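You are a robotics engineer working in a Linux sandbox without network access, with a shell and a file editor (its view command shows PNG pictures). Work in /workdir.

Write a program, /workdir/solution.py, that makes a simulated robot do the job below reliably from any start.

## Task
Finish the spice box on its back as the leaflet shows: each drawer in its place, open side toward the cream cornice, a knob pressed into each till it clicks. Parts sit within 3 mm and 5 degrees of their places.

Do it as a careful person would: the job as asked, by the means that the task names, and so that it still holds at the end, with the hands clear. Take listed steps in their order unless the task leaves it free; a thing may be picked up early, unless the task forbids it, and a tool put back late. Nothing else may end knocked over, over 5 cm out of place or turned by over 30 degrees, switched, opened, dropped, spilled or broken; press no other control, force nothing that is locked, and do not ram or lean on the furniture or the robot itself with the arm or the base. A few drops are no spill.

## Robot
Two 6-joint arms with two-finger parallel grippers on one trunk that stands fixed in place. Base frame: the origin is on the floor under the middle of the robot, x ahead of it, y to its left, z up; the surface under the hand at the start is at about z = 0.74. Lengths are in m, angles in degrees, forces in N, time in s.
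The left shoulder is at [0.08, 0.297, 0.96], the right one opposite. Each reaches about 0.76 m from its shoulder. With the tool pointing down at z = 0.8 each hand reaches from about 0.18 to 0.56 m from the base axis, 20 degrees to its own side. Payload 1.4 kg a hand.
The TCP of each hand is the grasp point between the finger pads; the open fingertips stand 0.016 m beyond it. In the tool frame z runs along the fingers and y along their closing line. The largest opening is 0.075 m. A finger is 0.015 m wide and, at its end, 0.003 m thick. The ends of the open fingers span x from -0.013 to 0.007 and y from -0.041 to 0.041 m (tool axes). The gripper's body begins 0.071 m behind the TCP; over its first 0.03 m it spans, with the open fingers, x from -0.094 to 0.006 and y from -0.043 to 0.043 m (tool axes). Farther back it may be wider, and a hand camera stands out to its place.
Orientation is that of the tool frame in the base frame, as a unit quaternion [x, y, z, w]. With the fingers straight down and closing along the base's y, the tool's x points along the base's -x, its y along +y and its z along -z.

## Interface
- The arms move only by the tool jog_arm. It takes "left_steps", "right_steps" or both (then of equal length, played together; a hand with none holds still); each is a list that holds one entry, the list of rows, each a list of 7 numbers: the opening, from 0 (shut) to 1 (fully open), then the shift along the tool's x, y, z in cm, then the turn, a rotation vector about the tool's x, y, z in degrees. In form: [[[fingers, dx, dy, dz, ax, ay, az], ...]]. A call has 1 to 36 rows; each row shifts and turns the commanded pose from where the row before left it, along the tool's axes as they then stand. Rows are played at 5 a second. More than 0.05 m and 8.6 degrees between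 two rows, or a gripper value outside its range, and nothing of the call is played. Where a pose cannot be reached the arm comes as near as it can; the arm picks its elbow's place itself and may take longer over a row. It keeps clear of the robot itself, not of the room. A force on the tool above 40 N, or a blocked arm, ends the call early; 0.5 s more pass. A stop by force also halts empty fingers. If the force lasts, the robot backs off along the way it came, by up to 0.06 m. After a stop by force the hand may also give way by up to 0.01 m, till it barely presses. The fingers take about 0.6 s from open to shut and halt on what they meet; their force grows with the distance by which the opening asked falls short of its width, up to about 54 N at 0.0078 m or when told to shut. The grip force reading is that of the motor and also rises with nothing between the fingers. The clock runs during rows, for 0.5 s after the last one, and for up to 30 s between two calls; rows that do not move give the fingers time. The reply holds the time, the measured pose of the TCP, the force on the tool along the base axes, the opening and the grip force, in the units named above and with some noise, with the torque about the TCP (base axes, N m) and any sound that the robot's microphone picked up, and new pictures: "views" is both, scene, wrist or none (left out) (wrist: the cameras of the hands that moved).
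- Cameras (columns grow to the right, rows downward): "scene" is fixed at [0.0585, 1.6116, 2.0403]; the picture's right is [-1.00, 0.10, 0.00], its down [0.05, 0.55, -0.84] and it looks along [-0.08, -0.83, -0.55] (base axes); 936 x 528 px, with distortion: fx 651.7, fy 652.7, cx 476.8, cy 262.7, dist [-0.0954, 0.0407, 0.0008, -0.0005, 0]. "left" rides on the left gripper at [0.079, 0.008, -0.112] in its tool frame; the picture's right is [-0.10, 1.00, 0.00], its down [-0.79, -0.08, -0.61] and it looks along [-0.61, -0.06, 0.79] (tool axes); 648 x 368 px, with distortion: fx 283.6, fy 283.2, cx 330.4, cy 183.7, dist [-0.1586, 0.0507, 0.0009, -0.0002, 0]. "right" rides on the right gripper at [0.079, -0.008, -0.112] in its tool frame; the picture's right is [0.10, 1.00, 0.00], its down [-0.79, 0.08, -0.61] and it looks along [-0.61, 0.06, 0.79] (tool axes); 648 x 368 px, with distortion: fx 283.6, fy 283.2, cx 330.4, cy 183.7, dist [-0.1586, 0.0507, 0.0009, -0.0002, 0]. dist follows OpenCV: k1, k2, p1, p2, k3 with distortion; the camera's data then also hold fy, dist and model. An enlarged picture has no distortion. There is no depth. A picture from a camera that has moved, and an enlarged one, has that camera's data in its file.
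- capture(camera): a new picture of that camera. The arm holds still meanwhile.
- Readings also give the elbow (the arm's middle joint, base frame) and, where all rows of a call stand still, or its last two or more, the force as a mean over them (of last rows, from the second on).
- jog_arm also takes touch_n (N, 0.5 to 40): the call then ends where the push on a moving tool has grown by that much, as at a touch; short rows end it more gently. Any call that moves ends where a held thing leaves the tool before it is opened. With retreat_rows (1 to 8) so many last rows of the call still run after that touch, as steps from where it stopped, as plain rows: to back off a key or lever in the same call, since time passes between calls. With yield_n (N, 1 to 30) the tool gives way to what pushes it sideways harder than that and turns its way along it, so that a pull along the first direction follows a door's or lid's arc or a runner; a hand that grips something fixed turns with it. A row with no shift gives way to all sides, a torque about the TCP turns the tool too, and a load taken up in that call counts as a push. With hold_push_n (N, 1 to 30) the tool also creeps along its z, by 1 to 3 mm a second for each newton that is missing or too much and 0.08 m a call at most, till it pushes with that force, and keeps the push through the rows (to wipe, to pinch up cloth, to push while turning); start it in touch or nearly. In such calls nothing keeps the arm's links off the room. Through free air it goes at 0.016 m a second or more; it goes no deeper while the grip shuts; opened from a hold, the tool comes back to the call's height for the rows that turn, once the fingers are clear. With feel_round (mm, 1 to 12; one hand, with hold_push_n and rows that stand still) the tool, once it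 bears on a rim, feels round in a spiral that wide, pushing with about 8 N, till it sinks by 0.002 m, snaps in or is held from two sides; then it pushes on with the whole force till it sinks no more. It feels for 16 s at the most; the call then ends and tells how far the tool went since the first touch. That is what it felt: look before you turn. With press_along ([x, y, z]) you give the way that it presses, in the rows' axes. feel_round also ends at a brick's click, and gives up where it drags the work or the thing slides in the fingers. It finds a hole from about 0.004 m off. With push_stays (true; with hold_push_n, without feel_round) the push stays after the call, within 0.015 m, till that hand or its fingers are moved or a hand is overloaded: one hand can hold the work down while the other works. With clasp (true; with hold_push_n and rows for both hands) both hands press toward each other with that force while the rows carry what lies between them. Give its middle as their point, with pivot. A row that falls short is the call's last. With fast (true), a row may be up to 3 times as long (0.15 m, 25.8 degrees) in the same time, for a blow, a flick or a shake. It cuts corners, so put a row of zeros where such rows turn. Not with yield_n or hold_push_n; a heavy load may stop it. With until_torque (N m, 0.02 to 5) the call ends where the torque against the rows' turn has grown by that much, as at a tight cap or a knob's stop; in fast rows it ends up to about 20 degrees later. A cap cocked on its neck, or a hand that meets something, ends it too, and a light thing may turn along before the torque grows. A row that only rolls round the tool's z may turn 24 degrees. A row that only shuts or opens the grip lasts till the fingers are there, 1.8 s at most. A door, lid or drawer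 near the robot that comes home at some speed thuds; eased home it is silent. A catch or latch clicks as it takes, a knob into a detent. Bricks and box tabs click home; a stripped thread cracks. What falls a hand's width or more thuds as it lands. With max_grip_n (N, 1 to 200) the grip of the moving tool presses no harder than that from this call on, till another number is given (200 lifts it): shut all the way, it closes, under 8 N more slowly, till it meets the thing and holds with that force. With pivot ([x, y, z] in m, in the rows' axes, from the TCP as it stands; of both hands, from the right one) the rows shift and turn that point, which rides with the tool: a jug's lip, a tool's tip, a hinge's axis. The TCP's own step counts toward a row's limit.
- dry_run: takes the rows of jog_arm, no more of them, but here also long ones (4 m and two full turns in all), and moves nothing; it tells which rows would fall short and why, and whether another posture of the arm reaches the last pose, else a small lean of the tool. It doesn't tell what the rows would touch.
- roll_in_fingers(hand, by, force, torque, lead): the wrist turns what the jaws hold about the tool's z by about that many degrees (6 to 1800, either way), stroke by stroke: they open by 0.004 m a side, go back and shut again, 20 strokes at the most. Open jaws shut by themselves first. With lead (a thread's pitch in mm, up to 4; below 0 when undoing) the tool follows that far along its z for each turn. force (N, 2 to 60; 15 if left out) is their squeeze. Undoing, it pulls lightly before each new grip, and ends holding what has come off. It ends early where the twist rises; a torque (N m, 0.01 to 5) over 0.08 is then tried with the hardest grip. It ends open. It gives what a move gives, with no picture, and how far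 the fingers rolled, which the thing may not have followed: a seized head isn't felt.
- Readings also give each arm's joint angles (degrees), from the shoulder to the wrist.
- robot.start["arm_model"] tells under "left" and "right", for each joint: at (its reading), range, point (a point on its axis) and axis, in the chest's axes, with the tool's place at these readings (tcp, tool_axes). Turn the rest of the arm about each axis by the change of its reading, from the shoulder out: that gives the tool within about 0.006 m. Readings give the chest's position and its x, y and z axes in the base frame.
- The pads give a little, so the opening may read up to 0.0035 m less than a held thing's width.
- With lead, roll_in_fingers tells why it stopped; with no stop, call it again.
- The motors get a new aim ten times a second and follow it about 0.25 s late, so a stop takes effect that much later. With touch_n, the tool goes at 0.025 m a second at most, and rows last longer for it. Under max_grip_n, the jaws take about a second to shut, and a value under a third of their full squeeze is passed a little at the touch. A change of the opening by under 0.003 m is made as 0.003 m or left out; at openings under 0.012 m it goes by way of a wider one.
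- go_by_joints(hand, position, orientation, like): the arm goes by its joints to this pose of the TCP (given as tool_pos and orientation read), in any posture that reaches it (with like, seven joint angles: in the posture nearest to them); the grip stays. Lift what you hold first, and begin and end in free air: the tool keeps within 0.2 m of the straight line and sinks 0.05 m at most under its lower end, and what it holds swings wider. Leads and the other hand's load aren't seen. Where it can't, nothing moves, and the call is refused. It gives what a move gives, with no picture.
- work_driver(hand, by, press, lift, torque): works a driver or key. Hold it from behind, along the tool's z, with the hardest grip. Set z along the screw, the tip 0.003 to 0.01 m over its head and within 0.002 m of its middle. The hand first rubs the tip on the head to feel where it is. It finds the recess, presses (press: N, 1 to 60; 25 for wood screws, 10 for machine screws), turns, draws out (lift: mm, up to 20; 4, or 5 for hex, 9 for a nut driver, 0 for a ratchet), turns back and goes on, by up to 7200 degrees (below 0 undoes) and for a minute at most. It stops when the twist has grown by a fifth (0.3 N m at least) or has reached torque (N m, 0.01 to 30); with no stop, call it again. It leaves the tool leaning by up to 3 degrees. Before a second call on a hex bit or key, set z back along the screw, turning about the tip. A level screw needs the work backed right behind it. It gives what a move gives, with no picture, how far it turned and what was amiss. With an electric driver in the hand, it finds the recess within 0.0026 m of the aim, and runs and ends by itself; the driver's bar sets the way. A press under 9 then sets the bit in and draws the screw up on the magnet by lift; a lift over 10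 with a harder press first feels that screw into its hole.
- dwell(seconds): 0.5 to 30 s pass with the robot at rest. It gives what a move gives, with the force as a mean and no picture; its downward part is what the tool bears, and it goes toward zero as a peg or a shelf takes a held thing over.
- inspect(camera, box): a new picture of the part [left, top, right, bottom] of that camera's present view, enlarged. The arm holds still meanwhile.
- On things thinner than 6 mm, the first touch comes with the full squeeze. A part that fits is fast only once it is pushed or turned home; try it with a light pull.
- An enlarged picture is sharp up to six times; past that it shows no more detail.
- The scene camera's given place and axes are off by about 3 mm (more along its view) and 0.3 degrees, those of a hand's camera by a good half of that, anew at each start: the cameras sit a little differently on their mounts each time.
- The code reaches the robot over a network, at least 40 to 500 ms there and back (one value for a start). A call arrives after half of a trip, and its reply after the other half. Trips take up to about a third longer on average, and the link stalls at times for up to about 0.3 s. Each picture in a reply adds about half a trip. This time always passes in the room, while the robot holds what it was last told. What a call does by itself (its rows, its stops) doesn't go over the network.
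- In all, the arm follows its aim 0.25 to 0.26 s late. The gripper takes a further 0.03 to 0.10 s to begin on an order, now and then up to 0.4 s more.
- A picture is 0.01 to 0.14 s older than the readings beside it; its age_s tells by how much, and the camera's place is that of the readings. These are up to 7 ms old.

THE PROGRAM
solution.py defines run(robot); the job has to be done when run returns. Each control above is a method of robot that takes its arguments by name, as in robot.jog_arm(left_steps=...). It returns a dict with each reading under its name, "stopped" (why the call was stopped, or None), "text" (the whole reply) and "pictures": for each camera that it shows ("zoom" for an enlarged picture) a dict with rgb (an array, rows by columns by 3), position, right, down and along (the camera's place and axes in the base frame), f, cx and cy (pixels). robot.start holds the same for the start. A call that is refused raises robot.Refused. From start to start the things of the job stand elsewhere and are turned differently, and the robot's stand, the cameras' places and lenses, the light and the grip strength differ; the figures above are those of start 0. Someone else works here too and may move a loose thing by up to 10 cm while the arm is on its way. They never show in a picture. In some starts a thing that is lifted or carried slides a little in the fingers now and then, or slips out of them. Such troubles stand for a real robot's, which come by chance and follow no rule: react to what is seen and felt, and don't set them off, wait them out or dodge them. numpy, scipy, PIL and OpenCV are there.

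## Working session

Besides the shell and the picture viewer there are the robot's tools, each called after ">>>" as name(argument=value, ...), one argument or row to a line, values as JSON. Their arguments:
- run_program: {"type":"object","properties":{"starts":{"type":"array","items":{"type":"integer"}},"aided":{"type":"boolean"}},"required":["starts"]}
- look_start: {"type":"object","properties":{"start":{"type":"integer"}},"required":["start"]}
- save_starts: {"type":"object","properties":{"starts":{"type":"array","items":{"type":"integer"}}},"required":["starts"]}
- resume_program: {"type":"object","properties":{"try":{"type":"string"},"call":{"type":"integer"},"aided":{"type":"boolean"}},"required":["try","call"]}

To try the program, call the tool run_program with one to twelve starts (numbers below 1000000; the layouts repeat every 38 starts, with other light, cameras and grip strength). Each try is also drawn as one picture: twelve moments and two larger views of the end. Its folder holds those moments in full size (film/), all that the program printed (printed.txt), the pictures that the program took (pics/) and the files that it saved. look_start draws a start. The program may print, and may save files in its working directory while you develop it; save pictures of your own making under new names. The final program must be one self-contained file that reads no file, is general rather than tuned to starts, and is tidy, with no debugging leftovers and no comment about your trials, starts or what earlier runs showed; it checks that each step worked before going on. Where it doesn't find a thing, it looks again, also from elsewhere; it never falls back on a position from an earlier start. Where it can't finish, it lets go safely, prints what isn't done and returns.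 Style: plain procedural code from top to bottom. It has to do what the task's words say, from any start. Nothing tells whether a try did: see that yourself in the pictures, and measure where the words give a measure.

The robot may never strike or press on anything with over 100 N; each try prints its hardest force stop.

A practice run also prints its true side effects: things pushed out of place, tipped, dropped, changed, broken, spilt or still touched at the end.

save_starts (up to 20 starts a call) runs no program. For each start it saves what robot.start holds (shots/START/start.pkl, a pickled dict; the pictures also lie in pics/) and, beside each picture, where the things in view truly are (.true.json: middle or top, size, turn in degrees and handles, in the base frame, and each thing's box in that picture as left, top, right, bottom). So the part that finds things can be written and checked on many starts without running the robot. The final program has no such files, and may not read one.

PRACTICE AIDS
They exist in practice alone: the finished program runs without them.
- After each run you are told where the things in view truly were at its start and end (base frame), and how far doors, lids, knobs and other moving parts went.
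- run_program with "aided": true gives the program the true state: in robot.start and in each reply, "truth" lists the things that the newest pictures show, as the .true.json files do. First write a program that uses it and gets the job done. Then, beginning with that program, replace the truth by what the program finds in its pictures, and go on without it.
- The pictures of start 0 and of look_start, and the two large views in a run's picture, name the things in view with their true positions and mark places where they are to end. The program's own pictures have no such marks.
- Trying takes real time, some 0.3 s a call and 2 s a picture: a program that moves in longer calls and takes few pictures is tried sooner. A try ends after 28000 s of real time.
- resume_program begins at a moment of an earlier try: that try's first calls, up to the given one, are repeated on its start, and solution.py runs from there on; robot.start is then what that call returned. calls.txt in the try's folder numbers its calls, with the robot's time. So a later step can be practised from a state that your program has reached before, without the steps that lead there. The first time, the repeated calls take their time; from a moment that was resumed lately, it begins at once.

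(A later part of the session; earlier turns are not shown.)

>>> run_program(
  starts=[223,278,356,433,511,590],
)

```text
start 223: the program ran to its end; ended at 1924 s after 682 calls; force stops 0; side effects: none; picture: runs/037_start223/film.png
truly, at the start (base frame, m): blue spice drawer middle [0.528, -0.209, 0.784], turned -138.0 degrees; teal spice drawer middle [0.4, 0.252, 0.784], turned -18.0 degrees; green spice drawer middle [0.306, -0.37, 0.784], turned -99.0 degrees; yellow spice drawer middle [0.481, 0.321, 0.784], turned 14.0 degrees; purple spice drawer middle [0.345, -0.153, 0.784], turned 176.0 degrees; orange spice drawer middle [0.252, 0.237, 0.784], turned -6.0 degrees; cream spice drawer middle [0.495, 0.234, 0.784], turned 103.0 degrees; wooden peg knob middle [0.281, 0.305, 0.758], turned 61.0 degrees; wooden peg knob middle [0.32, 0.189, 0.758], turned 19.0 degrees; wooden peg knob middle [0.27, -0.128, 0.766], turned -91.0 degrees; wooden peg knob middle [0.306, -0.274, 0.758], turned 84.0 degrees; wooden peg knob middle [0.258, -0.331, 0.758], turned -38.0 degrees; wooden peg knob middle [0.337, -0.318, 0.758], turned -148.0 degrees; wooden peg knob middle [0.46, -0.127, 0.758], turned -32.0 degrees; spice box middle [0.428, 0.022, 0.791], turned -90.0 degrees; spice box work board middle [0.385, 0.022, 0.75], turned -90.0 degrees
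truly, at the end (base frame, m): blue spice drawer middle [0.441, 0.104, 0.79], turned -90.0 degrees; teal spice drawer middle [0.442, 0.05, 0.79], turned -90.0 degrees; green spice drawer middle [0.442, -0.006, 0.79], turned -90.0 degrees; yellow spice drawer middle [0.442, -0.06, 0.79], turned -90.0 degrees; purple spice drawer middle [0.386, 0.096, 0.79], turned -90.0 degrees; orange spice drawer middle [0.386, 0.022, 0.79], turned -90.0 degrees; cream spice drawer middle [0.387, -0.051, 0.79], turned -90.0 degrees; wooden peg knob middle [0.387, -0.051, 0.831], turned 141.0 degrees; wooden peg knob middle [0.442, -0.006, 0.831], turned -140.0 degrees; wooden peg knob middle [0.386, 0.096, 0.831], turned -141.0 degrees; wooden peg knob middle [0.441, 0.104, 0.831], turned -124.0 degrees; wooden peg knob middle [0.442, -0.06, 0.831], turned -68.0 degrees

start 278: the program ran to its end; ended at 2065 s after 783 calls; force stops 0; side effects: none; picture: runs/037_start278/film.png
truly, at the start (base frame, m): blue spice drawer middle [0.387, -0.321, 0.784], turned -161.0 degrees; teal spice drawer middle [0.644, 0.239, 0.784], turned 141.0 degrees; green spice drawer middle [0.518, -0.344, 0.784], turned -147.0 degrees; yellow spice drawer middle [0.545, 0.331, 0.784], turned -74.0 degrees; purple spice drawer middle [0.445, -0.248, 0.784], turned -90.0 degrees; orange spice drawer middle [0.426, 0.171, 0.784], turned 130.0 degrees; cream spice drawer middle [0.372, 0.319, 0.784], turned 141.0 degrees; wooden peg knob middle [0.329, 0.236, 0.758], turned 106.0 degrees; wooden peg knob middle [0.331, -0.054, 0.758], turned 159.0 degrees; wooden peg knob middle [0.398, 0.24, 0.758], turned -35.0 degrees; wooden peg knob middle [0.414, -0.191, 0.758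], turned -136.0 degrees; wooden peg knob middle [0.519, 0.21, 0.758], turned -111.0 degrees; wooden peg knob middle [0.446, -0.452, 0.749], turned -78.0 degrees; wooden peg knob middle [0.365, -0.228, 0.758], turned -29.0 degrees; spice box work board middle [0.485, -0.028, 0.75], turned -90.0 degrees; spice box middle [0.528, -0.028, 0.791], turned -90.0 degrees
truly, at the end (base frame, m): blue spice drawer middle [0.542, 0.055, 0.79], turned -90.0 degrees; teal spice drawer middle [0.542, 0.0, 0.79], turned -90.0 degrees; green spice drawer middle [0.542, -0.055, 0.79], turned -90.0 degrees; yellow spice drawer middle [0.543, -0.11, 0.79], turned -90.0 degrees; purple spice drawer middle [0.487, 0.045, 0.79], turned -90.0 degrees; orange spice drawer middle [0.487, -0.028, 0.79], turned -90.0 degrees; cream spice drawer middle [0.487, -0.102, 0.79], turned -90.0 degrees; wooden peg knob middle [0.487, -0.028, 0.831], turned 154.0 degrees; wooden peg knob middle [0.487, -0.102, 0.831], turned -164.0 degrees; wooden peg knob middle [0.542, 0.0, 0.831], turned 158.0 degrees; wooden peg knob middle [0.542, 0.055, 0.831], turned -136.0 degrees; wooden peg knob middle [0.542, -0.055, 0.831], turned 133.0 degrees; wooden peg knob middle [0.487, 0.045, 0.831], turned 13.0 degrees; wooden peg knob middle [0.543, -0.11, 0.831], turned 134.0 degrees

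start 356: the program ran to its end; ended at 2238 s after 836 calls; force stops 0; side effects: none; picture: runs/037_start356/film.png
truly, at the start (base frame, m): blue spice drawer middle [0.455, -0.367, 0.784], turned -135.0 degrees; teal spice drawer middle [0.379, 0.225, 0.784], turned 162.0 degrees; green spice drawer middle [0.581, -0.295, 0.784], turned 141.0 degrees; yellow spice drawer middle [0.585, 0.244, 0.784], turned -79.0 degrees; purple spice drawer middle [0.61, -0.192, 0.784], turned -138.0 degrees; orange spice drawer middle [0.636, 0.324, 0.784], turned 94.0 degrees; cream spice drawer middle [0.507, 0.477, 0.763], turned 157.0 degrees; wooden peg knob middle [0.453, 0.311, 0.758], turned -103.0 degrees; wooden peg knob middle [0.413, 0.019, 0.758], turned -132.0 degrees; wooden peg knob middle [0.34, -0.201, 0.758], turned -162.0 degrees; wooden peg knob middle [0.34, 0.287, 0.758], turned 87.0 degrees; wooden peg knob middle [0.343, -0.069, 0.758], turned 90.0 degrees; wooden peg knob middle [0.396, -0.288, 0.758], turned -63.0 degrees; wooden peg knob middle [0.471, 0.178, 0.758], turned -109.0 degrees; spice box work board middle [0.485, 0.022, 0.75], turned -90.0 degrees; spice box middle [0.528, 0.022, 0.791], turned -90.0 degrees
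truly, at the end (base frame, m): blue spice drawer middle [0.54, 0.104, 0.79], turned -89.0 degrees; teal spice drawer middle [0.541, 0.049, 0.79], turned -89.0 degrees; green spice drawer middle [0.541, -0.006, 0.79], turned -89.0 degrees; purple spice drawer middle [0.485, 0.094, 0.79], turned -89.0 degrees; orange spice drawer middle [0.486, 0.021, 0.79], turned -89.0 degrees; wooden peg knob middle [0.541, 0.049, 0.831], turned -152.0 degrees; wooden peg knob middle [0.541, -0.006, 0.831], turned -147.0 degrees; wooden peg knob middle [0.486, 0.021, 0.831], turned 153.0 degrees; wooden peg knob middle [0.485, 0.094, 0.831], turned 154.0 degrees; wooden peg knob middle [0.54, 0.104, 0.831], turned 167.0 degrees

start 433: the program ran to its end; ended at 1663 s after 670 calls; force stops 0; side effects: none; picture: runs/037_start433/film.png
truly, at the start (base frame, m): blue spice drawer middle [0.412, -0.374, 0.784], turned 163.0 degrees; teal spice drawer middle [0.409, 0.239, 0.784], turned -90.0 degrees; green spice drawer middle [0.317, -0.274, 0.784], turned 57.0 degrees; yellow spice drawer middle [0.305, 0.261, 0.784], turned -118.0 degrees; purple spice drawer middle [0.424, -0.158, 0.784], turned 49.0 degrees; orange spice drawer middle [0.538, 0.214, 0.784], turned 70.0 degrees; cream spice drawer middle [0.347, 0.441, 0.781], turned 75.0 degrees; wooden peg knob middle [0.282, 0.155, 0.758], turned -166.0 degrees; wooden peg knob middle [0.459, 0.293, 0.758], turned 151.0 degrees; wooden peg knob middle [0.371, -0.261, 0.758], turned 132.0 degrees; wooden peg knob middle [0.342, -0.156, 0.758], turned -106.0 degrees; wooden peg knob middle [0.314, -0.177, 0.758], turned 163.0 degrees; wooden peg knob middle [0.551, -0.265, 0.758], turned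 -131.0 degrees; wooden peg knob middle [0.279, -0.119, 0.758], turned -180.0 degrees; spice box middle [0.478, 0.022, 0.791], turned -90.0 degrees; spice box work board middle [0.435, 0.022, 0.75], turned -90.0 degrees
truly, at the end (base frame, m): blue spice drawer middle [0.492, 0.104, 0.79], turned -90.0 degrees; teal spice drawer middle [0.492, 0.049, 0.79], turned -90.0 degrees; green spice drawer middle [0.492, -0.005, 0.79], turned -90.0 degrees; yellow spice drawer middle [0.492, -0.061, 0.79], turned -90.0 degrees; purple spice drawer middle [0.436, 0.095, 0.79], turned -90.0 degrees; orange spice drawer middle [0.436, 0.023, 0.79], turned -90.0 degrees; cream spice drawer middle [0.437, -0.052, 0.79], turned -90.0 degrees; wooden peg knob middle [0.436, 0.023, 0.831], turned 146.0 degrees; wooden peg knob middle [0.492, 0.104, 0.831], turned 148.0 degrees; wooden peg knob middle [0.492, -0.005, 0.831], turned -136.0 degrees; wooden peg knob middle [0.492, -0.061, 0.831], turned -141.0 degrees; wooden peg knob middle [0.436, 0.095, 0.831], turned -124.0 degrees; wooden peg knob middle [0.492, 0.049, 0.831], turned -136.0 degrees; wooden peg knob middle [0.437, -0.052, 0.831], turned -145.0 degrees

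start 511: the program ran to its end; ended at 1848 s after 768 calls; force stops 0; side effects: none; picture: runs/037_start511/film.png
truly, at the start (base frame, m): blue spice drawer middle [0.417, -0.562, 0.784], turned 1.0 degrees; teal spice drawer middle [0.424, 0.001, 0.784], turned 36.0 degrees; green spice drawer middle [0.328, -0.545, 0.784], turned 13.0 degrees; yellow spice drawer middle [0.506, 0.04, 0.784], turned -13.0 degrees; purple spice drawer middle [0.572, -0.423, 0.784], turned 45.0 degrees; orange spice drawer middle [0.472, 0.233, 0.782], turned -110.0 degrees; cream spice drawer middle [0.521, 0.142, 0.784], turned -170.0 degrees; wooden peg knob middle [0.317, 0.184, 0.758], turned 39.0 degrees; wooden peg knob middle [0.325, 0.014, 0.758], turned 83.0 degrees; wooden peg knob middle [0.38, -0.454, 0.758], turned -80.0 degrees; wooden peg knob middle [0.275, -0.182, 0.758], turned -145.0 degrees; wooden peg knob middle [0.548, -0.35, 0.758], turned -150.0 degrees; wooden peg knob middle [0.307, -0.399, 0.758], turned 76.0 degrees; wooden peg knob middle [0.471, -0.497, 0.758], turned -105.0 degrees; spice box middle [0.478, -0.178, 0.791], turned -90.0 degrees; spice box work board middle [0.435, -0.178, 0.75], turned -90.0 degrees
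truly, at the end (base frame, m): blue spice drawer middle [0.492, -0.096, 0.79], turned -90.0 degrees; teal spice drawer middle [0.492, -0.151, 0.79], turned -90.0 degrees; green spice drawer middle [0.492, -0.206, 0.79], turned -90.0 degrees; yellow spice drawer middle [0.492, -0.26, 0.79], turned -90.0 degrees; purple spice drawer middle [0.437, -0.105, 0.79], turned -90.0 degrees; orange spice drawer middle [0.437, -0.178, 0.79], turned -90.0 degrees; cream spice drawer middle [0.437, -0.251, 0.79], turned -90.0 degrees; wooden peg knob middle [0.437, -0.178, 0.831], turned -128.0 degrees; wooden peg knob middle [0.492, -0.096, 0.831], turned -147.0 degrees; wooden peg knob middle [0.492, -0.26, 0.831], turned -107.0 degrees; wooden peg knob middle [0.437, -0.105, 0.831], turned -138.0 degrees; wooden peg knob middle [0.492, -0.206, 0.831], turned -158.0 degrees; wooden peg knob middle [0.437, -0.251, 0.831], turned -158.0 degrees; wooden peg knob middle [0.492, -0.151, 0.831], turned -128.0 degrees

start 590: the program ran to its end; ended at 1799 s after 709 calls; force stops 0; side effects: none; picture: runs/037_start590/film.png
truly, at the start (base frame, m): blue spice drawer middle [0.529, -0.259, 0.784], turned -133.0 degrees; teal spice drawer middle [0.336, 0.165, 0.784], turned 22.0 degrees; green spice drawer middle [0.418, -0.378, 0.784], turned 124.0 degrees; yellow spice drawer middle [0.254, 0.17, 0.784], turned -146.0 degrees; purple spice drawer middle [0.359, -0.258, 0.784], turned -117.0 degrees; orange spice drawer middle [0.538, 0.147, 0.784], turned 109.0 degrees; cream spice drawer middle [0.471, 0.38, 0.763], turned -20.0 degrees; wooden peg knob middle [0.3, -0.227, 0.758], turned 107.0 degrees; wooden peg knob middle [0.294, -0.313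, 0.758], turned -14.0 degrees; wooden peg knob middle [0.437, 0.271, 0.758], turned 44.0 degrees; wooden peg knob middle [0.407, 0.096, 0.758], turned 110.0 degrees; wooden peg knob middle [0.257, -0.431, 0.758], turned -163.0 degrees; wooden peg knob middle [0.349, -0.427, 0.758], turned 23.0 degrees; wooden peg knob middle [0.274, -0.384, 0.758], turned 66.0 degrees; spice box middle [0.428, -0.078, 0.791], turned -90.0 degrees; spice box work board middle [0.385, -0.078, 0.75], turned -90.0 degrees
truly, at the end (base frame, m): blue spice drawer middle [0.442, 0.004, 0.79], turned -90.0 degrees; teal spice drawer middle [0.442, -0.051, 0.79], turned -90.0 degrees; green spice drawer middle [0.442, -0.106, 0.79], turned -90.0 degrees; yellow spice drawer middle [0.442, -0.16, 0.79], turned -90.0 degrees; purple spice drawer middle [0.387, -0.005, 0.79], turned -90.0 degrees; orange spice drawer middle [0.387, -0.078, 0.79], turned -90.0 degrees; cream spice drawer middle [0.387, -0.152, 0.79], turned -90.0 degrees; wooden peg knob middle [0.442, -0.106, 0.831], turned -165.0 degrees; wooden peg knob middle [0.387, -0.152, 0.831], turned -164.0 degrees; wooden peg knob middle [0.442, 0.004, 0.831], turned 81.0 degrees; wooden peg knob middle [0.442, -0.16, 0.831], turned -100.0 degrees; wooden peg knob middle [0.387, -0.005, 0.831], turned -124.0 degrees; wooden peg knob middle [0.442, -0.051, 0.831], turned -156.0 degrees; wooden peg knob middle [0.387, -0.078, 0.831], turned -135.0 degrees
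```

```bash
cd /workdir; grep -n "dbg\|log(" solution.py; cat runs/037_*/printed.txt; python3 dev/where.py 037_start223 "[0.414,0.022,0.825]" 600 2000 8 0.13 a; python3 dev/where.py 037_start356 "[0.514,-0.05,0.825]" 600 2000 12 0.09 b
```

```text
994:    logs = np.log(np.asarray(rgb, np.float32) + 6)
1088:    shade = cv2.GaussianBlur(np.log(rgb.mean(-1) + 6), (0, 0), 0.7)
1090:    rough = np.log(abs(inner - inner.mean(1)[:, None]).mean() + 0.001)
1567:            cost += 0.5 * abs(tools[able, :3, 1] @ way) - np.log(1 + ease) + job.random.uniform(0, 0.4)
2099:    shades = np.log(sample(shot.tone, project(shot, points)).mean(-1) + 0.01)[visible(shot, points)]
10
29
```

>>> run_program(
  starts=[668,745,823,874],
)

```text
start 668: the program ran to its end; ended at 1520 s after 639 calls; force stops 0; side effects: none; picture: runs/038_start668/film.png
truly, at the start (base frame, m): blue spice drawer middle [0.246, -0.208, 0.784], turned -113.0 degrees; teal spice drawer middle [0.314, 0.417, 0.784], turned -148.0 degrees; green spice drawer middle [0.533, -0.173, 0.784], turned 62.0 degrees; yellow spice drawer middle [0.521, 0.396, 0.784], turned -133.0 degrees; purple spice drawer middle [0.38, -0.211, 0.784], turned -45.0 degrees; orange spice drawer middle [0.406, 0.454, 0.78], turned 46.0 degrees; cream spice drawer middle [0.494, 0.308, 0.784], turned -104.0 degrees; wooden peg knob middle [0.316, 0.193, 0.758], turned 61.0 degrees; wooden peg knob middle [0.451, 0.221, 0.758], turned -25.0 degrees; wooden peg knob middle [0.366, 0.353, 0.758], turned 176.0 degrees; wooden peg knob middle [0.273, 0.286, 0.758], turned 149.0 degrees; wooden peg knob middle [0.228, -0.278, 0.758], turned -148.0 degrees; wooden peg knob middle [0.248, 0.219, 0.758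], turned 145.0 degrees; wooden peg knob middle [0.242, -0.06, 0.758], turned -125.0 degrees; spice box middle [0.428, 0.022, 0.791], turned -90.0 degrees; spice box work board middle [0.385, 0.022, 0.75], turned -90.0 degrees
truly, at the end (base frame, m): blue spice drawer middle [0.441, 0.104, 0.79], turned -90.0 degrees; teal spice drawer middle [0.441, 0.05, 0.79], turned -90.0 degrees; green spice drawer middle [0.441, -0.005, 0.79], turned -90.0 degrees; yellow spice drawer middle [0.442, -0.06, 0.79], turned -90.0 degrees; purple spice drawer middle [0.387, 0.096, 0.79], turned -90.0 degrees; orange spice drawer middle [0.386, 0.022, 0.79], turned -90.0 degrees; cream spice drawer middle [0.386, -0.051, 0.79], turned -90.0 degrees; wooden peg knob middle [0.441, 0.104, 0.831], turned 167.0 degrees; wooden peg knob middle [0.441, -0.005, 0.831], turned 167.0 degrees; wooden peg knob middle [0.441, 0.05, 0.831], turned 135.0 degrees; wooden peg knob middle [0.442, -0.06, 0.831], turned 148.0 degrees; wooden peg knob middle [0.387, 0.096, 0.831], turned -141.0 degrees; wooden peg knob middle [0.386, -0.051, 0.831], turned 123.0 degrees; wooden peg knob middle [0.386, 0.022, 0.831], turned -140.0 degrees

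start 745: the program ran to its end; ended at 1857 s after 707 calls; force stops 0; side effects: none; picture: runs/038_start745/film.png
truly, at the start (base frame, m): blue spice drawer middle [0.442, -0.313, 0.784], turned 179.0 degrees; teal spice drawer middle [0.407, 0.268, 0.784], turned -172.0 degrees; green spice drawer middle [0.526, -0.309, 0.784], turned 106.0 degrees; yellow spice drawer middle [0.608, 0.413, 0.784], turned -165.0 degrees; purple spice drawer middle [0.43, -0.219, 0.784], turned 87.0 degrees; orange spice drawer middle [0.533, 0.414, 0.784], turned 95.0 degrees; cream spice drawer middle [0.458, 0.389, 0.784], turned -72.0 degrees; wooden peg knob middle [0.481, 0.303, 0.758], turned -129.0 degrees; wooden peg knob middle [0.373, 0.362, 0.758], turned -107.0 degrees; wooden peg knob middle [0.337, 0.105, 0.758], turned -140.0 degrees; wooden peg knob middle [0.365, -0.172, 0.758], turned -173.0 degrees; wooden peg knob middle [0.33, -0.286, 0.758], turned -46.0 degrees; wooden peg knob middle [0.347, -0.234, 0.758], turned -45.0 degrees; wooden peg knob middle [0.611, -0.153, 0.758], turned 74.0 degrees; spice box work board middle [0.485, 0.022, 0.75], turned -90.0 degrees; spice box middle [0.528, 0.022, 0.791], turned -90.0 degrees
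truly, at the end (base frame, m): blue spice drawer middle [0.541, 0.104, 0.79], turned -90.0 degrees; teal spice drawer middle [0.541, 0.05, 0.79], turned -90.0 degrees; green spice drawer middle [0.541, -0.006, 0.79], turned -90.0 degrees; yellow spice drawer middle [0.541, -0.061, 0.79], turned -90.0 degrees; purple spice drawer middle [0.485, 0.094, 0.79], turned -90.0 degrees; orange spice drawer middle [0.486, 0.022, 0.79], turned -90.0 degrees; cream spice drawer middle [0.486, -0.052, 0.79], turned -90.0 degrees; wooden peg knob middle [0.541, 0.104, 0.831], turned 149.0 degrees; wooden peg knob middle [0.541, -0.006, 0.831], turned 147.0 degrees; wooden peg knob middle [0.485, 0.094, 0.831], turned 148.0 degrees; wooden peg knob middle [0.541, 0.05, 0.831], turned -135.0 degrees; wooden peg knob middle [0.486, 0.022, 0.831], turned -153.0 degrees; wooden peg knob middle [0.486, -0.052, 0.831], turned -93.0 degrees; wooden peg knob middle [0.541, -0.061, 0.831], turned -118.0 degrees

start 823: the program ran to its end; ended at 1862 s after 770 calls; force stops 0; side effects: none; picture: runs/038_start823/film.png
truly, at the start (base frame, m): blue spice drawer middle [0.617, -0.249, 0.784], turned -71.0 degrees; teal spice drawer middle [0.386, 0.248, 0.784], turned 140.0 degrees; green spice drawer middle [0.493, -0.353, 0.784], turned 61.0 degrees; yellow spice drawer middle [0.338, 0.344, 0.784], turned 99.0 degrees; purple spice drawer middle [0.533, -0.276, 0.784], turned -176.0 degrees; orange spice drawer middle [0.629, 0.28, 0.784], turned 112.0 degrees; cream spice drawer middle [0.48, 0.415, 0.784], turned 20.0 degrees; wooden peg knob middle [0.46, -0.145, 0.758], turned -65.0 degrees; wooden peg knob middle [0.675, 0.136, 0.749], turned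 5.0 degrees; wooden peg knob middle [0.497, 0.247, 0.758], turned -104.0 degrees; wooden peg knob middle [0.406, 0.15, 0.758], turned -168.0 degrees; wooden peg knob middle [0.386, -0.279, 0.758], turned -56.0 degrees; wooden peg knob middle [0.339, 0.115, 0.758], turned -35.0 degrees; wooden peg knob middle [0.335, -0.254, 0.758], turned 89.0 degrees; spice box middle [0.528, 0.022, 0.791], turned -90.0 degrees; spice box work board middle [0.485, 0.022, 0.75], turned -90.0 degrees
truly, at the end (base frame, m): blue spice drawer middle [0.541, 0.104, 0.79], turned -90.0 degrees; teal spice drawer middle [0.541, 0.048, 0.79], turned -90.0 degrees; green spice drawer middle [0.542, -0.005, 0.79], turned -90.0 degrees; yellow spice drawer middle [0.543, -0.06, 0.79], turned -90.0 degrees; purple spice drawer middle [0.486, 0.094, 0.79], turned -90.0 degrees; orange spice drawer middle [0.486, 0.021, 0.79], turned -90.0 degrees; cream spice drawer middle [0.486, -0.052, 0.79], turned -90.0 degrees; wooden peg knob middle [0.542, -0.005, 0.831], turned -146.0 degrees; wooden peg knob middle [0.543, -0.06, 0.831], turned -96.0 degrees; wooden peg knob middle [0.541, 0.048, 0.831], turned 146.0 degrees; wooden peg knob middle [0.541, 0.104, 0.831], turned 146.0 degrees; wooden peg knob middle [0.486, -0.052, 0.831], turned -90.0 degrees; wooden peg knob middle [0.486, 0.021, 0.831], turned -151.0 degrees; wooden peg knob middle [0.486, 0.094, 0.831], turned -134.0 degrees

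start 874: the program ran to its end; ended at 2008 s after 773 calls; force stops 0; side effects: none; picture: runs/038_start874/film.png
truly, at the start (base frame, m): blue spice drawer middle [0.513, -0.213, 0.784], turned 69.0 degrees; teal spice drawer middle [0.48, 0.268, 0.784], turned -45.0 degrees; green spice drawer middle [0.368, -0.373, 0.784], turned 26.0 degrees; yellow spice drawer middle [0.573, 0.351, 0.784], turned -43.0 degrees; purple spice drawer middle [0.556, -0.333, 0.784], turned -22.0 degrees; orange spice drawer middle [0.443, 0.402, 0.78], turned -66.0 degrees; cream spice drawer middle [0.362, 0.286, 0.784], turned 87.0 degrees; wooden peg knob middle [0.428, 0.194, 0.758], turned 61.0 degrees; wooden peg knob middle [0.341, -0.087, 0.758], turned -117.0 degrees; wooden peg knob middle [0.373, 0.158, 0.758], turned 23.0 degrees; wooden peg knob middle [0.326, -0.128, 0.758], turned -146.0 degrees; wooden peg knob middle [0.697, -0.024, 0.749], turned -167.0 degrees; wooden peg knob middle [0.556, 0.118, 0.758], turned -82.0 degrees; wooden peg knob middle [0.63, -0.239, 0.758], turned -8.0 degrees; spice box work board middle [0.485, -0.028, 0.75], turned -90.0 degrees; spice box middle [0.528, -0.028, 0.791], turned -90.0 degrees
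truly, at the end (base frame, m): blue spice drawer middle [0.541, 0.054, 0.79], turned -90.0 degrees; teal spice drawer middle [0.541, -0.001, 0.79], turned -90.0 degrees; green spice drawer middle [0.542, -0.056, 0.79], turned -90.0 degrees; yellow spice drawer middle [0.542, -0.111, 0.79], turned -90.0 degrees; purple spice drawer middle [0.486, 0.045, 0.79], turned -90.0 degrees; orange spice drawer middle [0.486, -0.029, 0.79], turned -90.0 degrees; cream spice drawer middle [0.486, -0.103, 0.79], turned -90.0 degrees; wooden peg knob middle [0.542, -0.056, 0.831], turned 148.0 degrees; wooden peg knob middle [0.486, -0.029, 0.831], turned -152.0 degrees; wooden peg knob middle [0.486, 0.045, 0.831], turned 80.0 degrees; wooden peg knob middle [0.486, -0.103, 0.831], turned -166.0 degrees; wooden peg knob middle [0.542, -0.111, 0.831], turned -39.0 degrees; wooden peg knob middle [0.541, 0.054, 0.831], turned 176.0 degrees; wooden peg knob middle [0.541, -0.001, 0.831], turned -117.0 degrees
```

View /workdir/v/a.png

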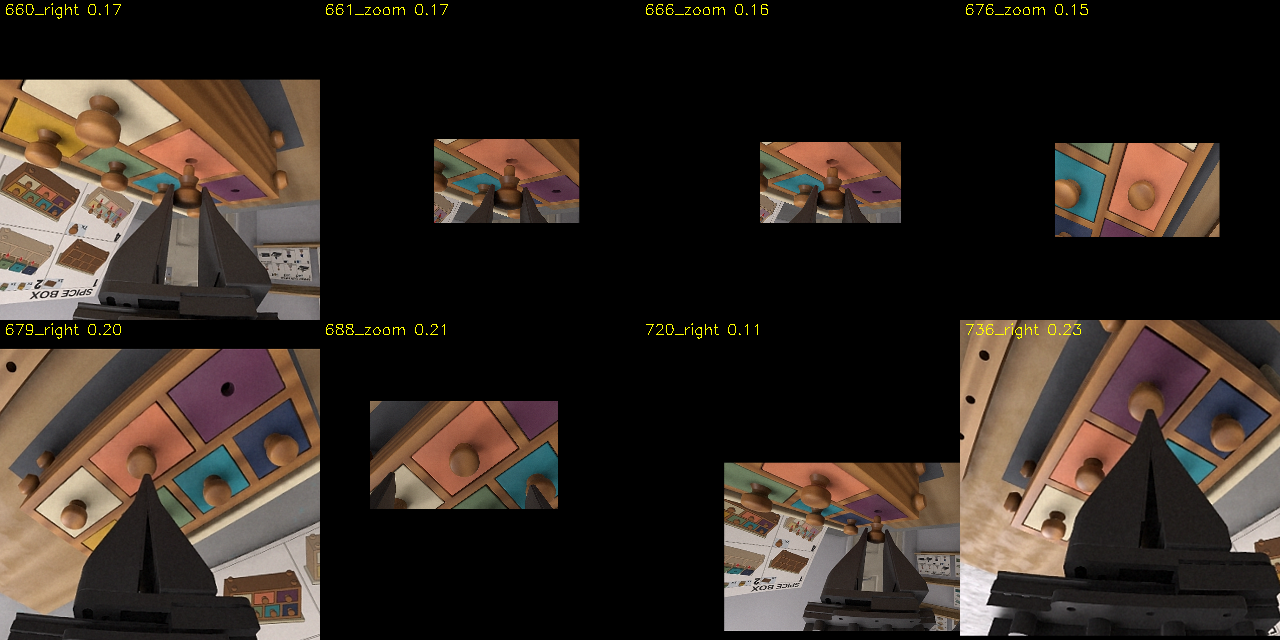

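View /workdir/v/b.png

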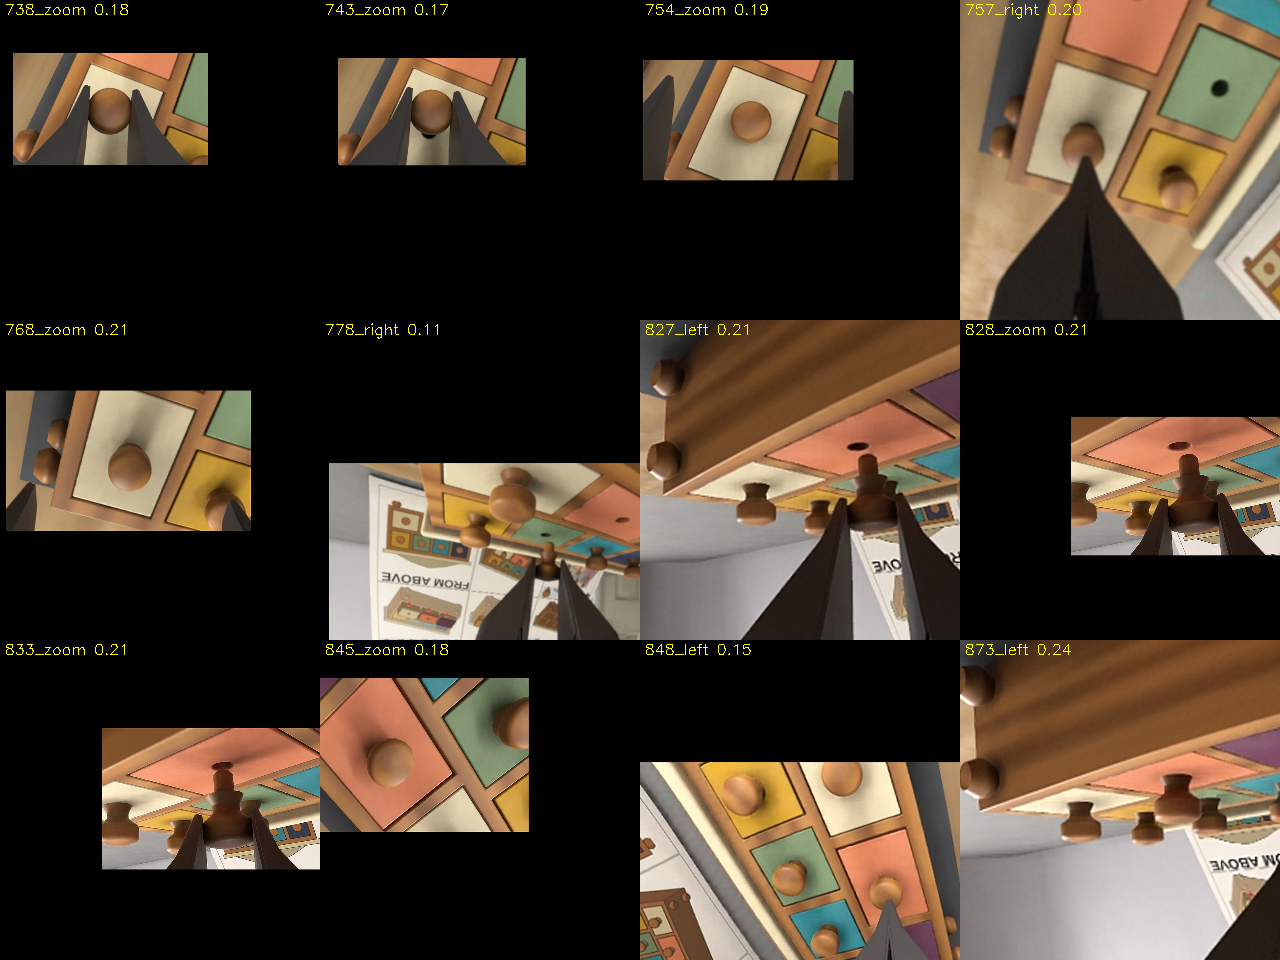

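```bash
cd /workdir; cmp solution.py final_037.py && echo same; cat runs/038_*/printed.txt; python3 - <<'E'
import glob,json,cv2,numpy as np
run='037_start356'
fs=sorted(glob.glob(f'runs/{run}/pics/*.png'),key=lambda f:int(f.split('/')[-1].split('_')[0]))
ims=[]
for f in fs:
    k=int(f.split('/')[-1].split('_')[0])
    if 'zoom' not in f or k>520: continue
    c=json.load(open(f[:-4]+'.json')); p=np.array(c['position']); a=np.array(c['along'])
    q=p+a*(0.86-p[2])/a[2]
    if abs(q[0]-0.514)<0.09 and -0.14<q[1]<0.0:
        im=cv2.resize(cv2.imread(f),(426,242)); cv2.putText(im,f'{k} cam {p.round(2)}',(4,14),0,0.5,(0,255,255),1); ims.append(im)
print(len(ims)); ims=ims[:15]
while len(ims)%3: ims.append(0*ims[0])
cv2.imwrite('v/a.png',np.vstack([np.hstack(ims[k:k+3]) for k in range(0,len(ims),3)]))
for d in sorted(glob.glob('runs/03[78]_*')):
    L=[l.split() for l in open(d+'/calls.txt') if l[0].isdigit()]
    caps=[int(l[0]) for l in L if l[-1]=='capture' and int(l[0])>100]
    b=[[caps[0]]]
    for c in caps[1:]:
        if c-b[-1][-1]<=3: b[-1].append(c)
        else: b.append([c])
    print(d,[(x[0],len(x)) for x in b if len(x)>=3])
E
```

```text
same
6
runs/037_start223 []
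runs/037_start278 [(301, 3), (362, 3), (419, 3)]
runs/037_start356 [(151, 3), (251, 3)]
runs/037_start433 []
runs/037_start511 [(311, 3)]
runs/037_start590 [(210, 3), (306, 3)]
runs/038_start668 []
runs/038_start745 [(344, 3)]
runs/038_start823 [(281, 3), (303, 3), (316, 3), (330, 3), (408, 3), (423, 3)]
runs/038_start874 [(365, 3)]
```

View /workdir/v/a.png

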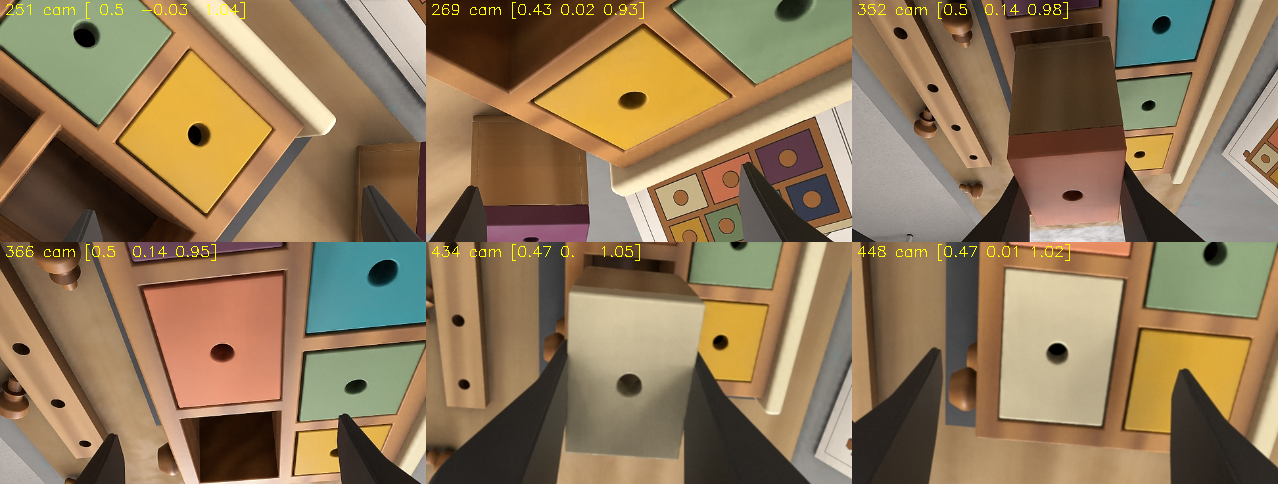

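```bash
cd /workdir; python3 - <<'E'
import glob,json,cv2,numpy as np
run='037_start356'
fs=sorted(glob.glob(f'runs/{run}/pics/*.png'),key=lambda f:int(f.split('/')[-1].split('_')[0]))
for name,lo,hi in (('a',180,250),('b',367,436)):
    ims=[]
    for f in fs:
        k=int(f.split('/')[-1].split('_')[0])
        if not lo<=k<=hi: continue
        c=json.load(open(f[:-4]+'.json')); p=np.array(c['position']); r=np.array(c['right'])
        im=cv2.resize(cv2.imread(f),(426,242)); cv2.putText(im,f'{k} at {p.round(2)} right {r.round(1)}',(4,14),0,0.42,(0,255,255),1); ims.append(im)
    print(len(ims)); ims=ims[-15:]
    while len(ims)%3: ims.append(0*ims[0])
    cv2.imwrite(f'v/{name}.png',np.vstack([np.hstack(ims[k:k+3]) for k in range(0,len(ims),3)]))
E
```

```text
14
15
```

View /workdir/v/a.png

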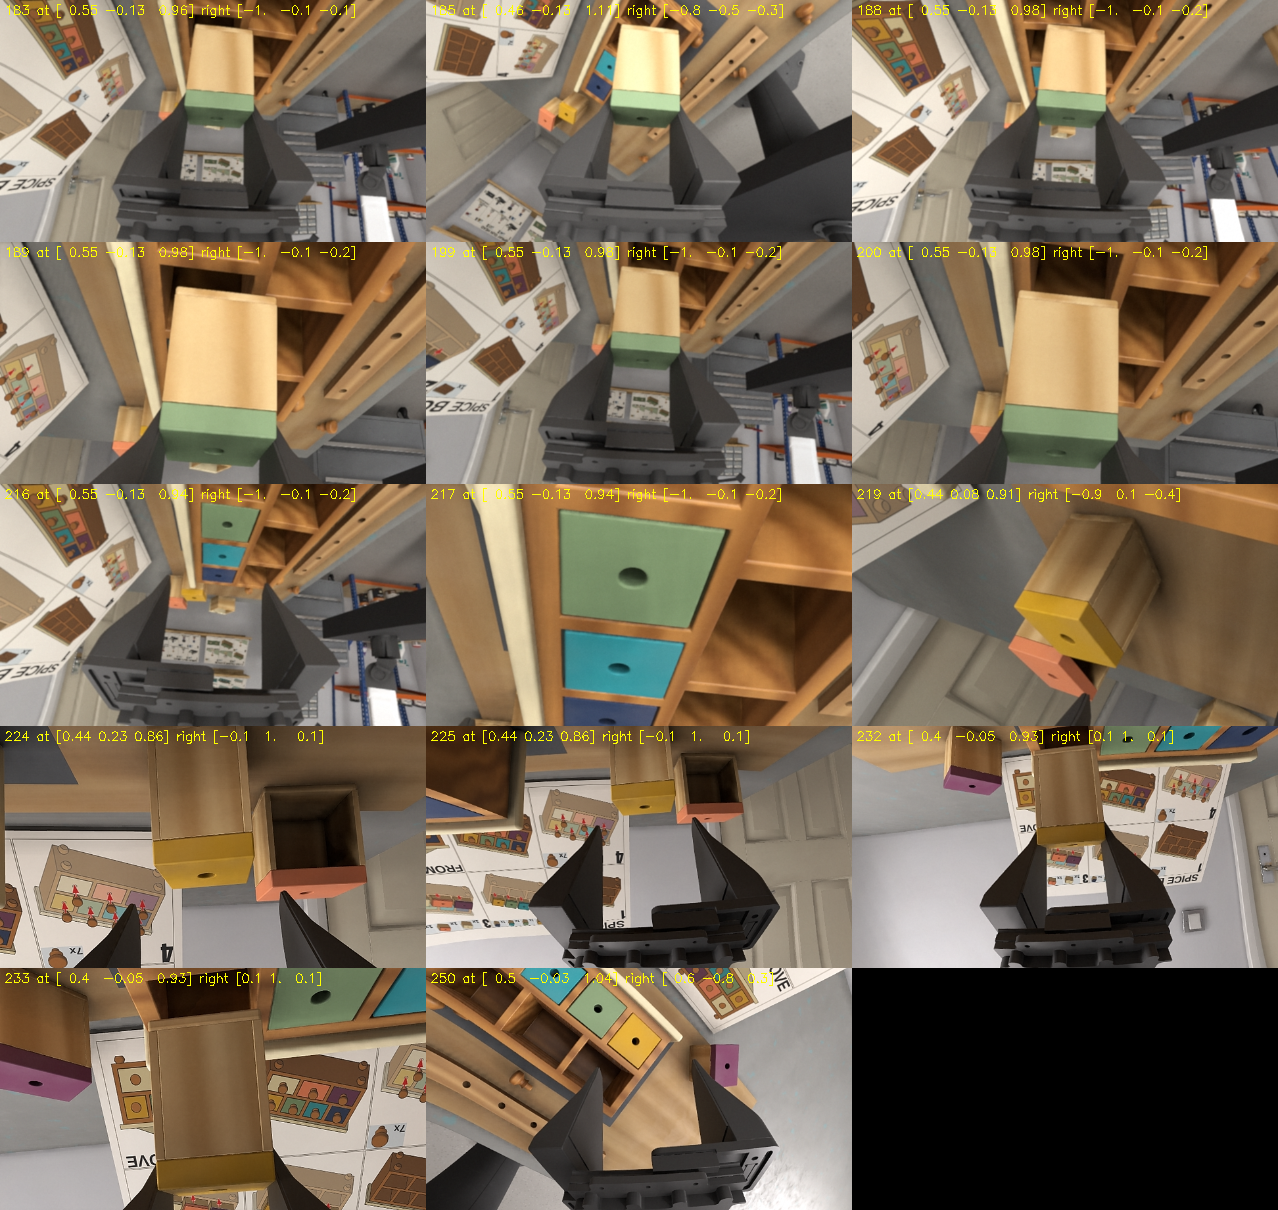

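View /workdir/v/b.png

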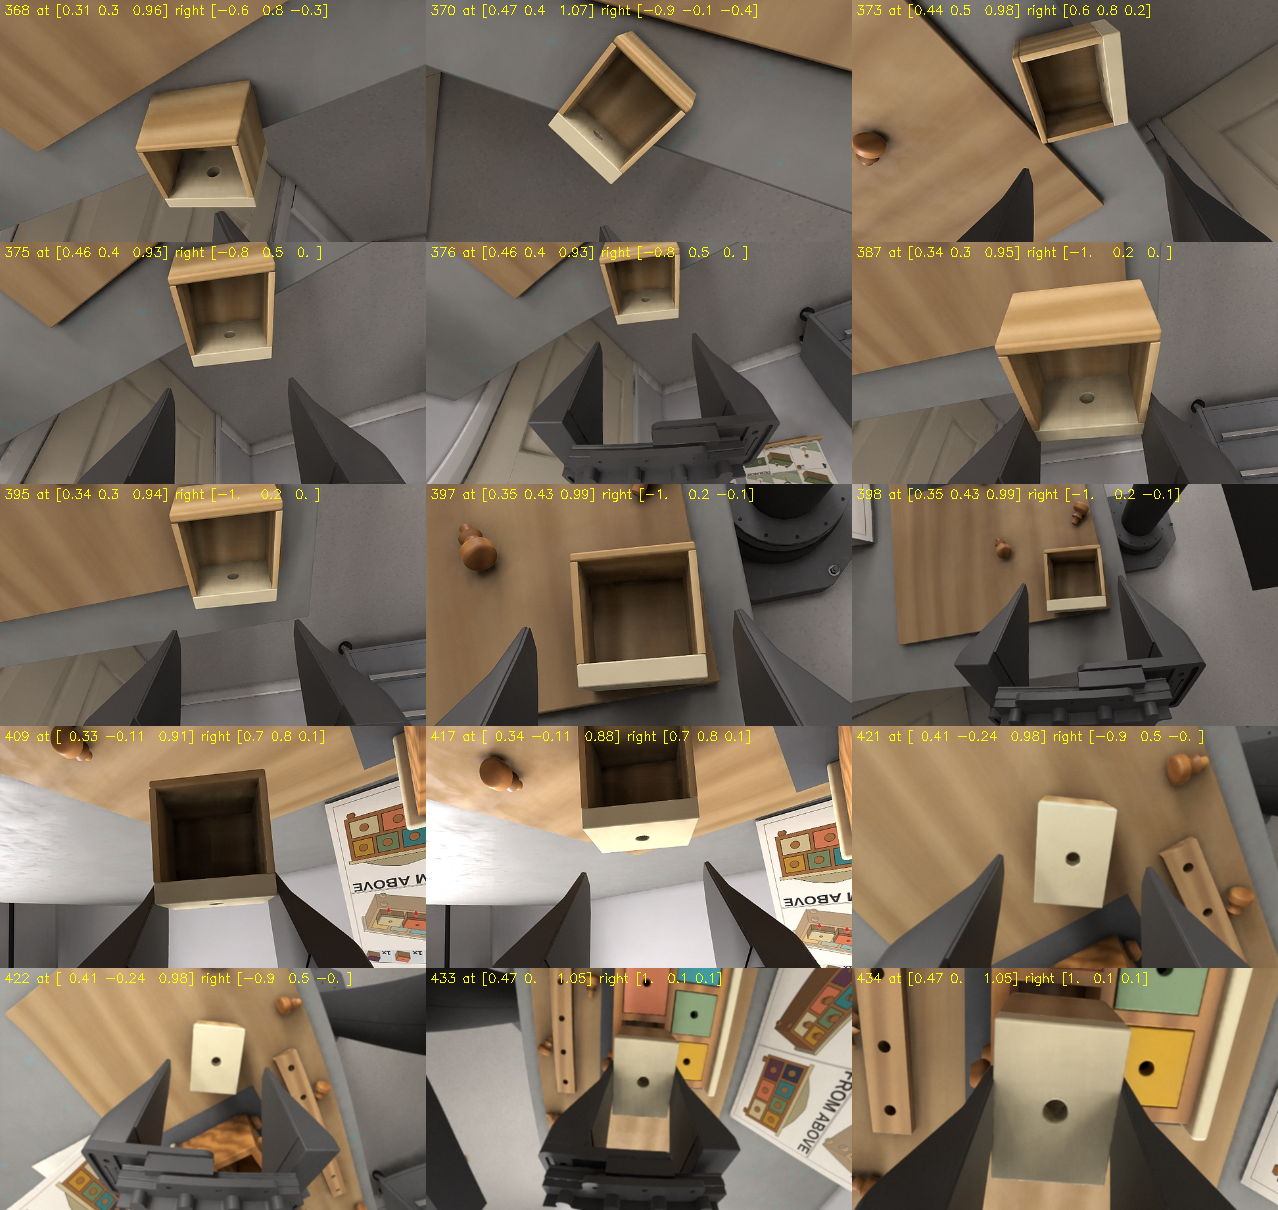

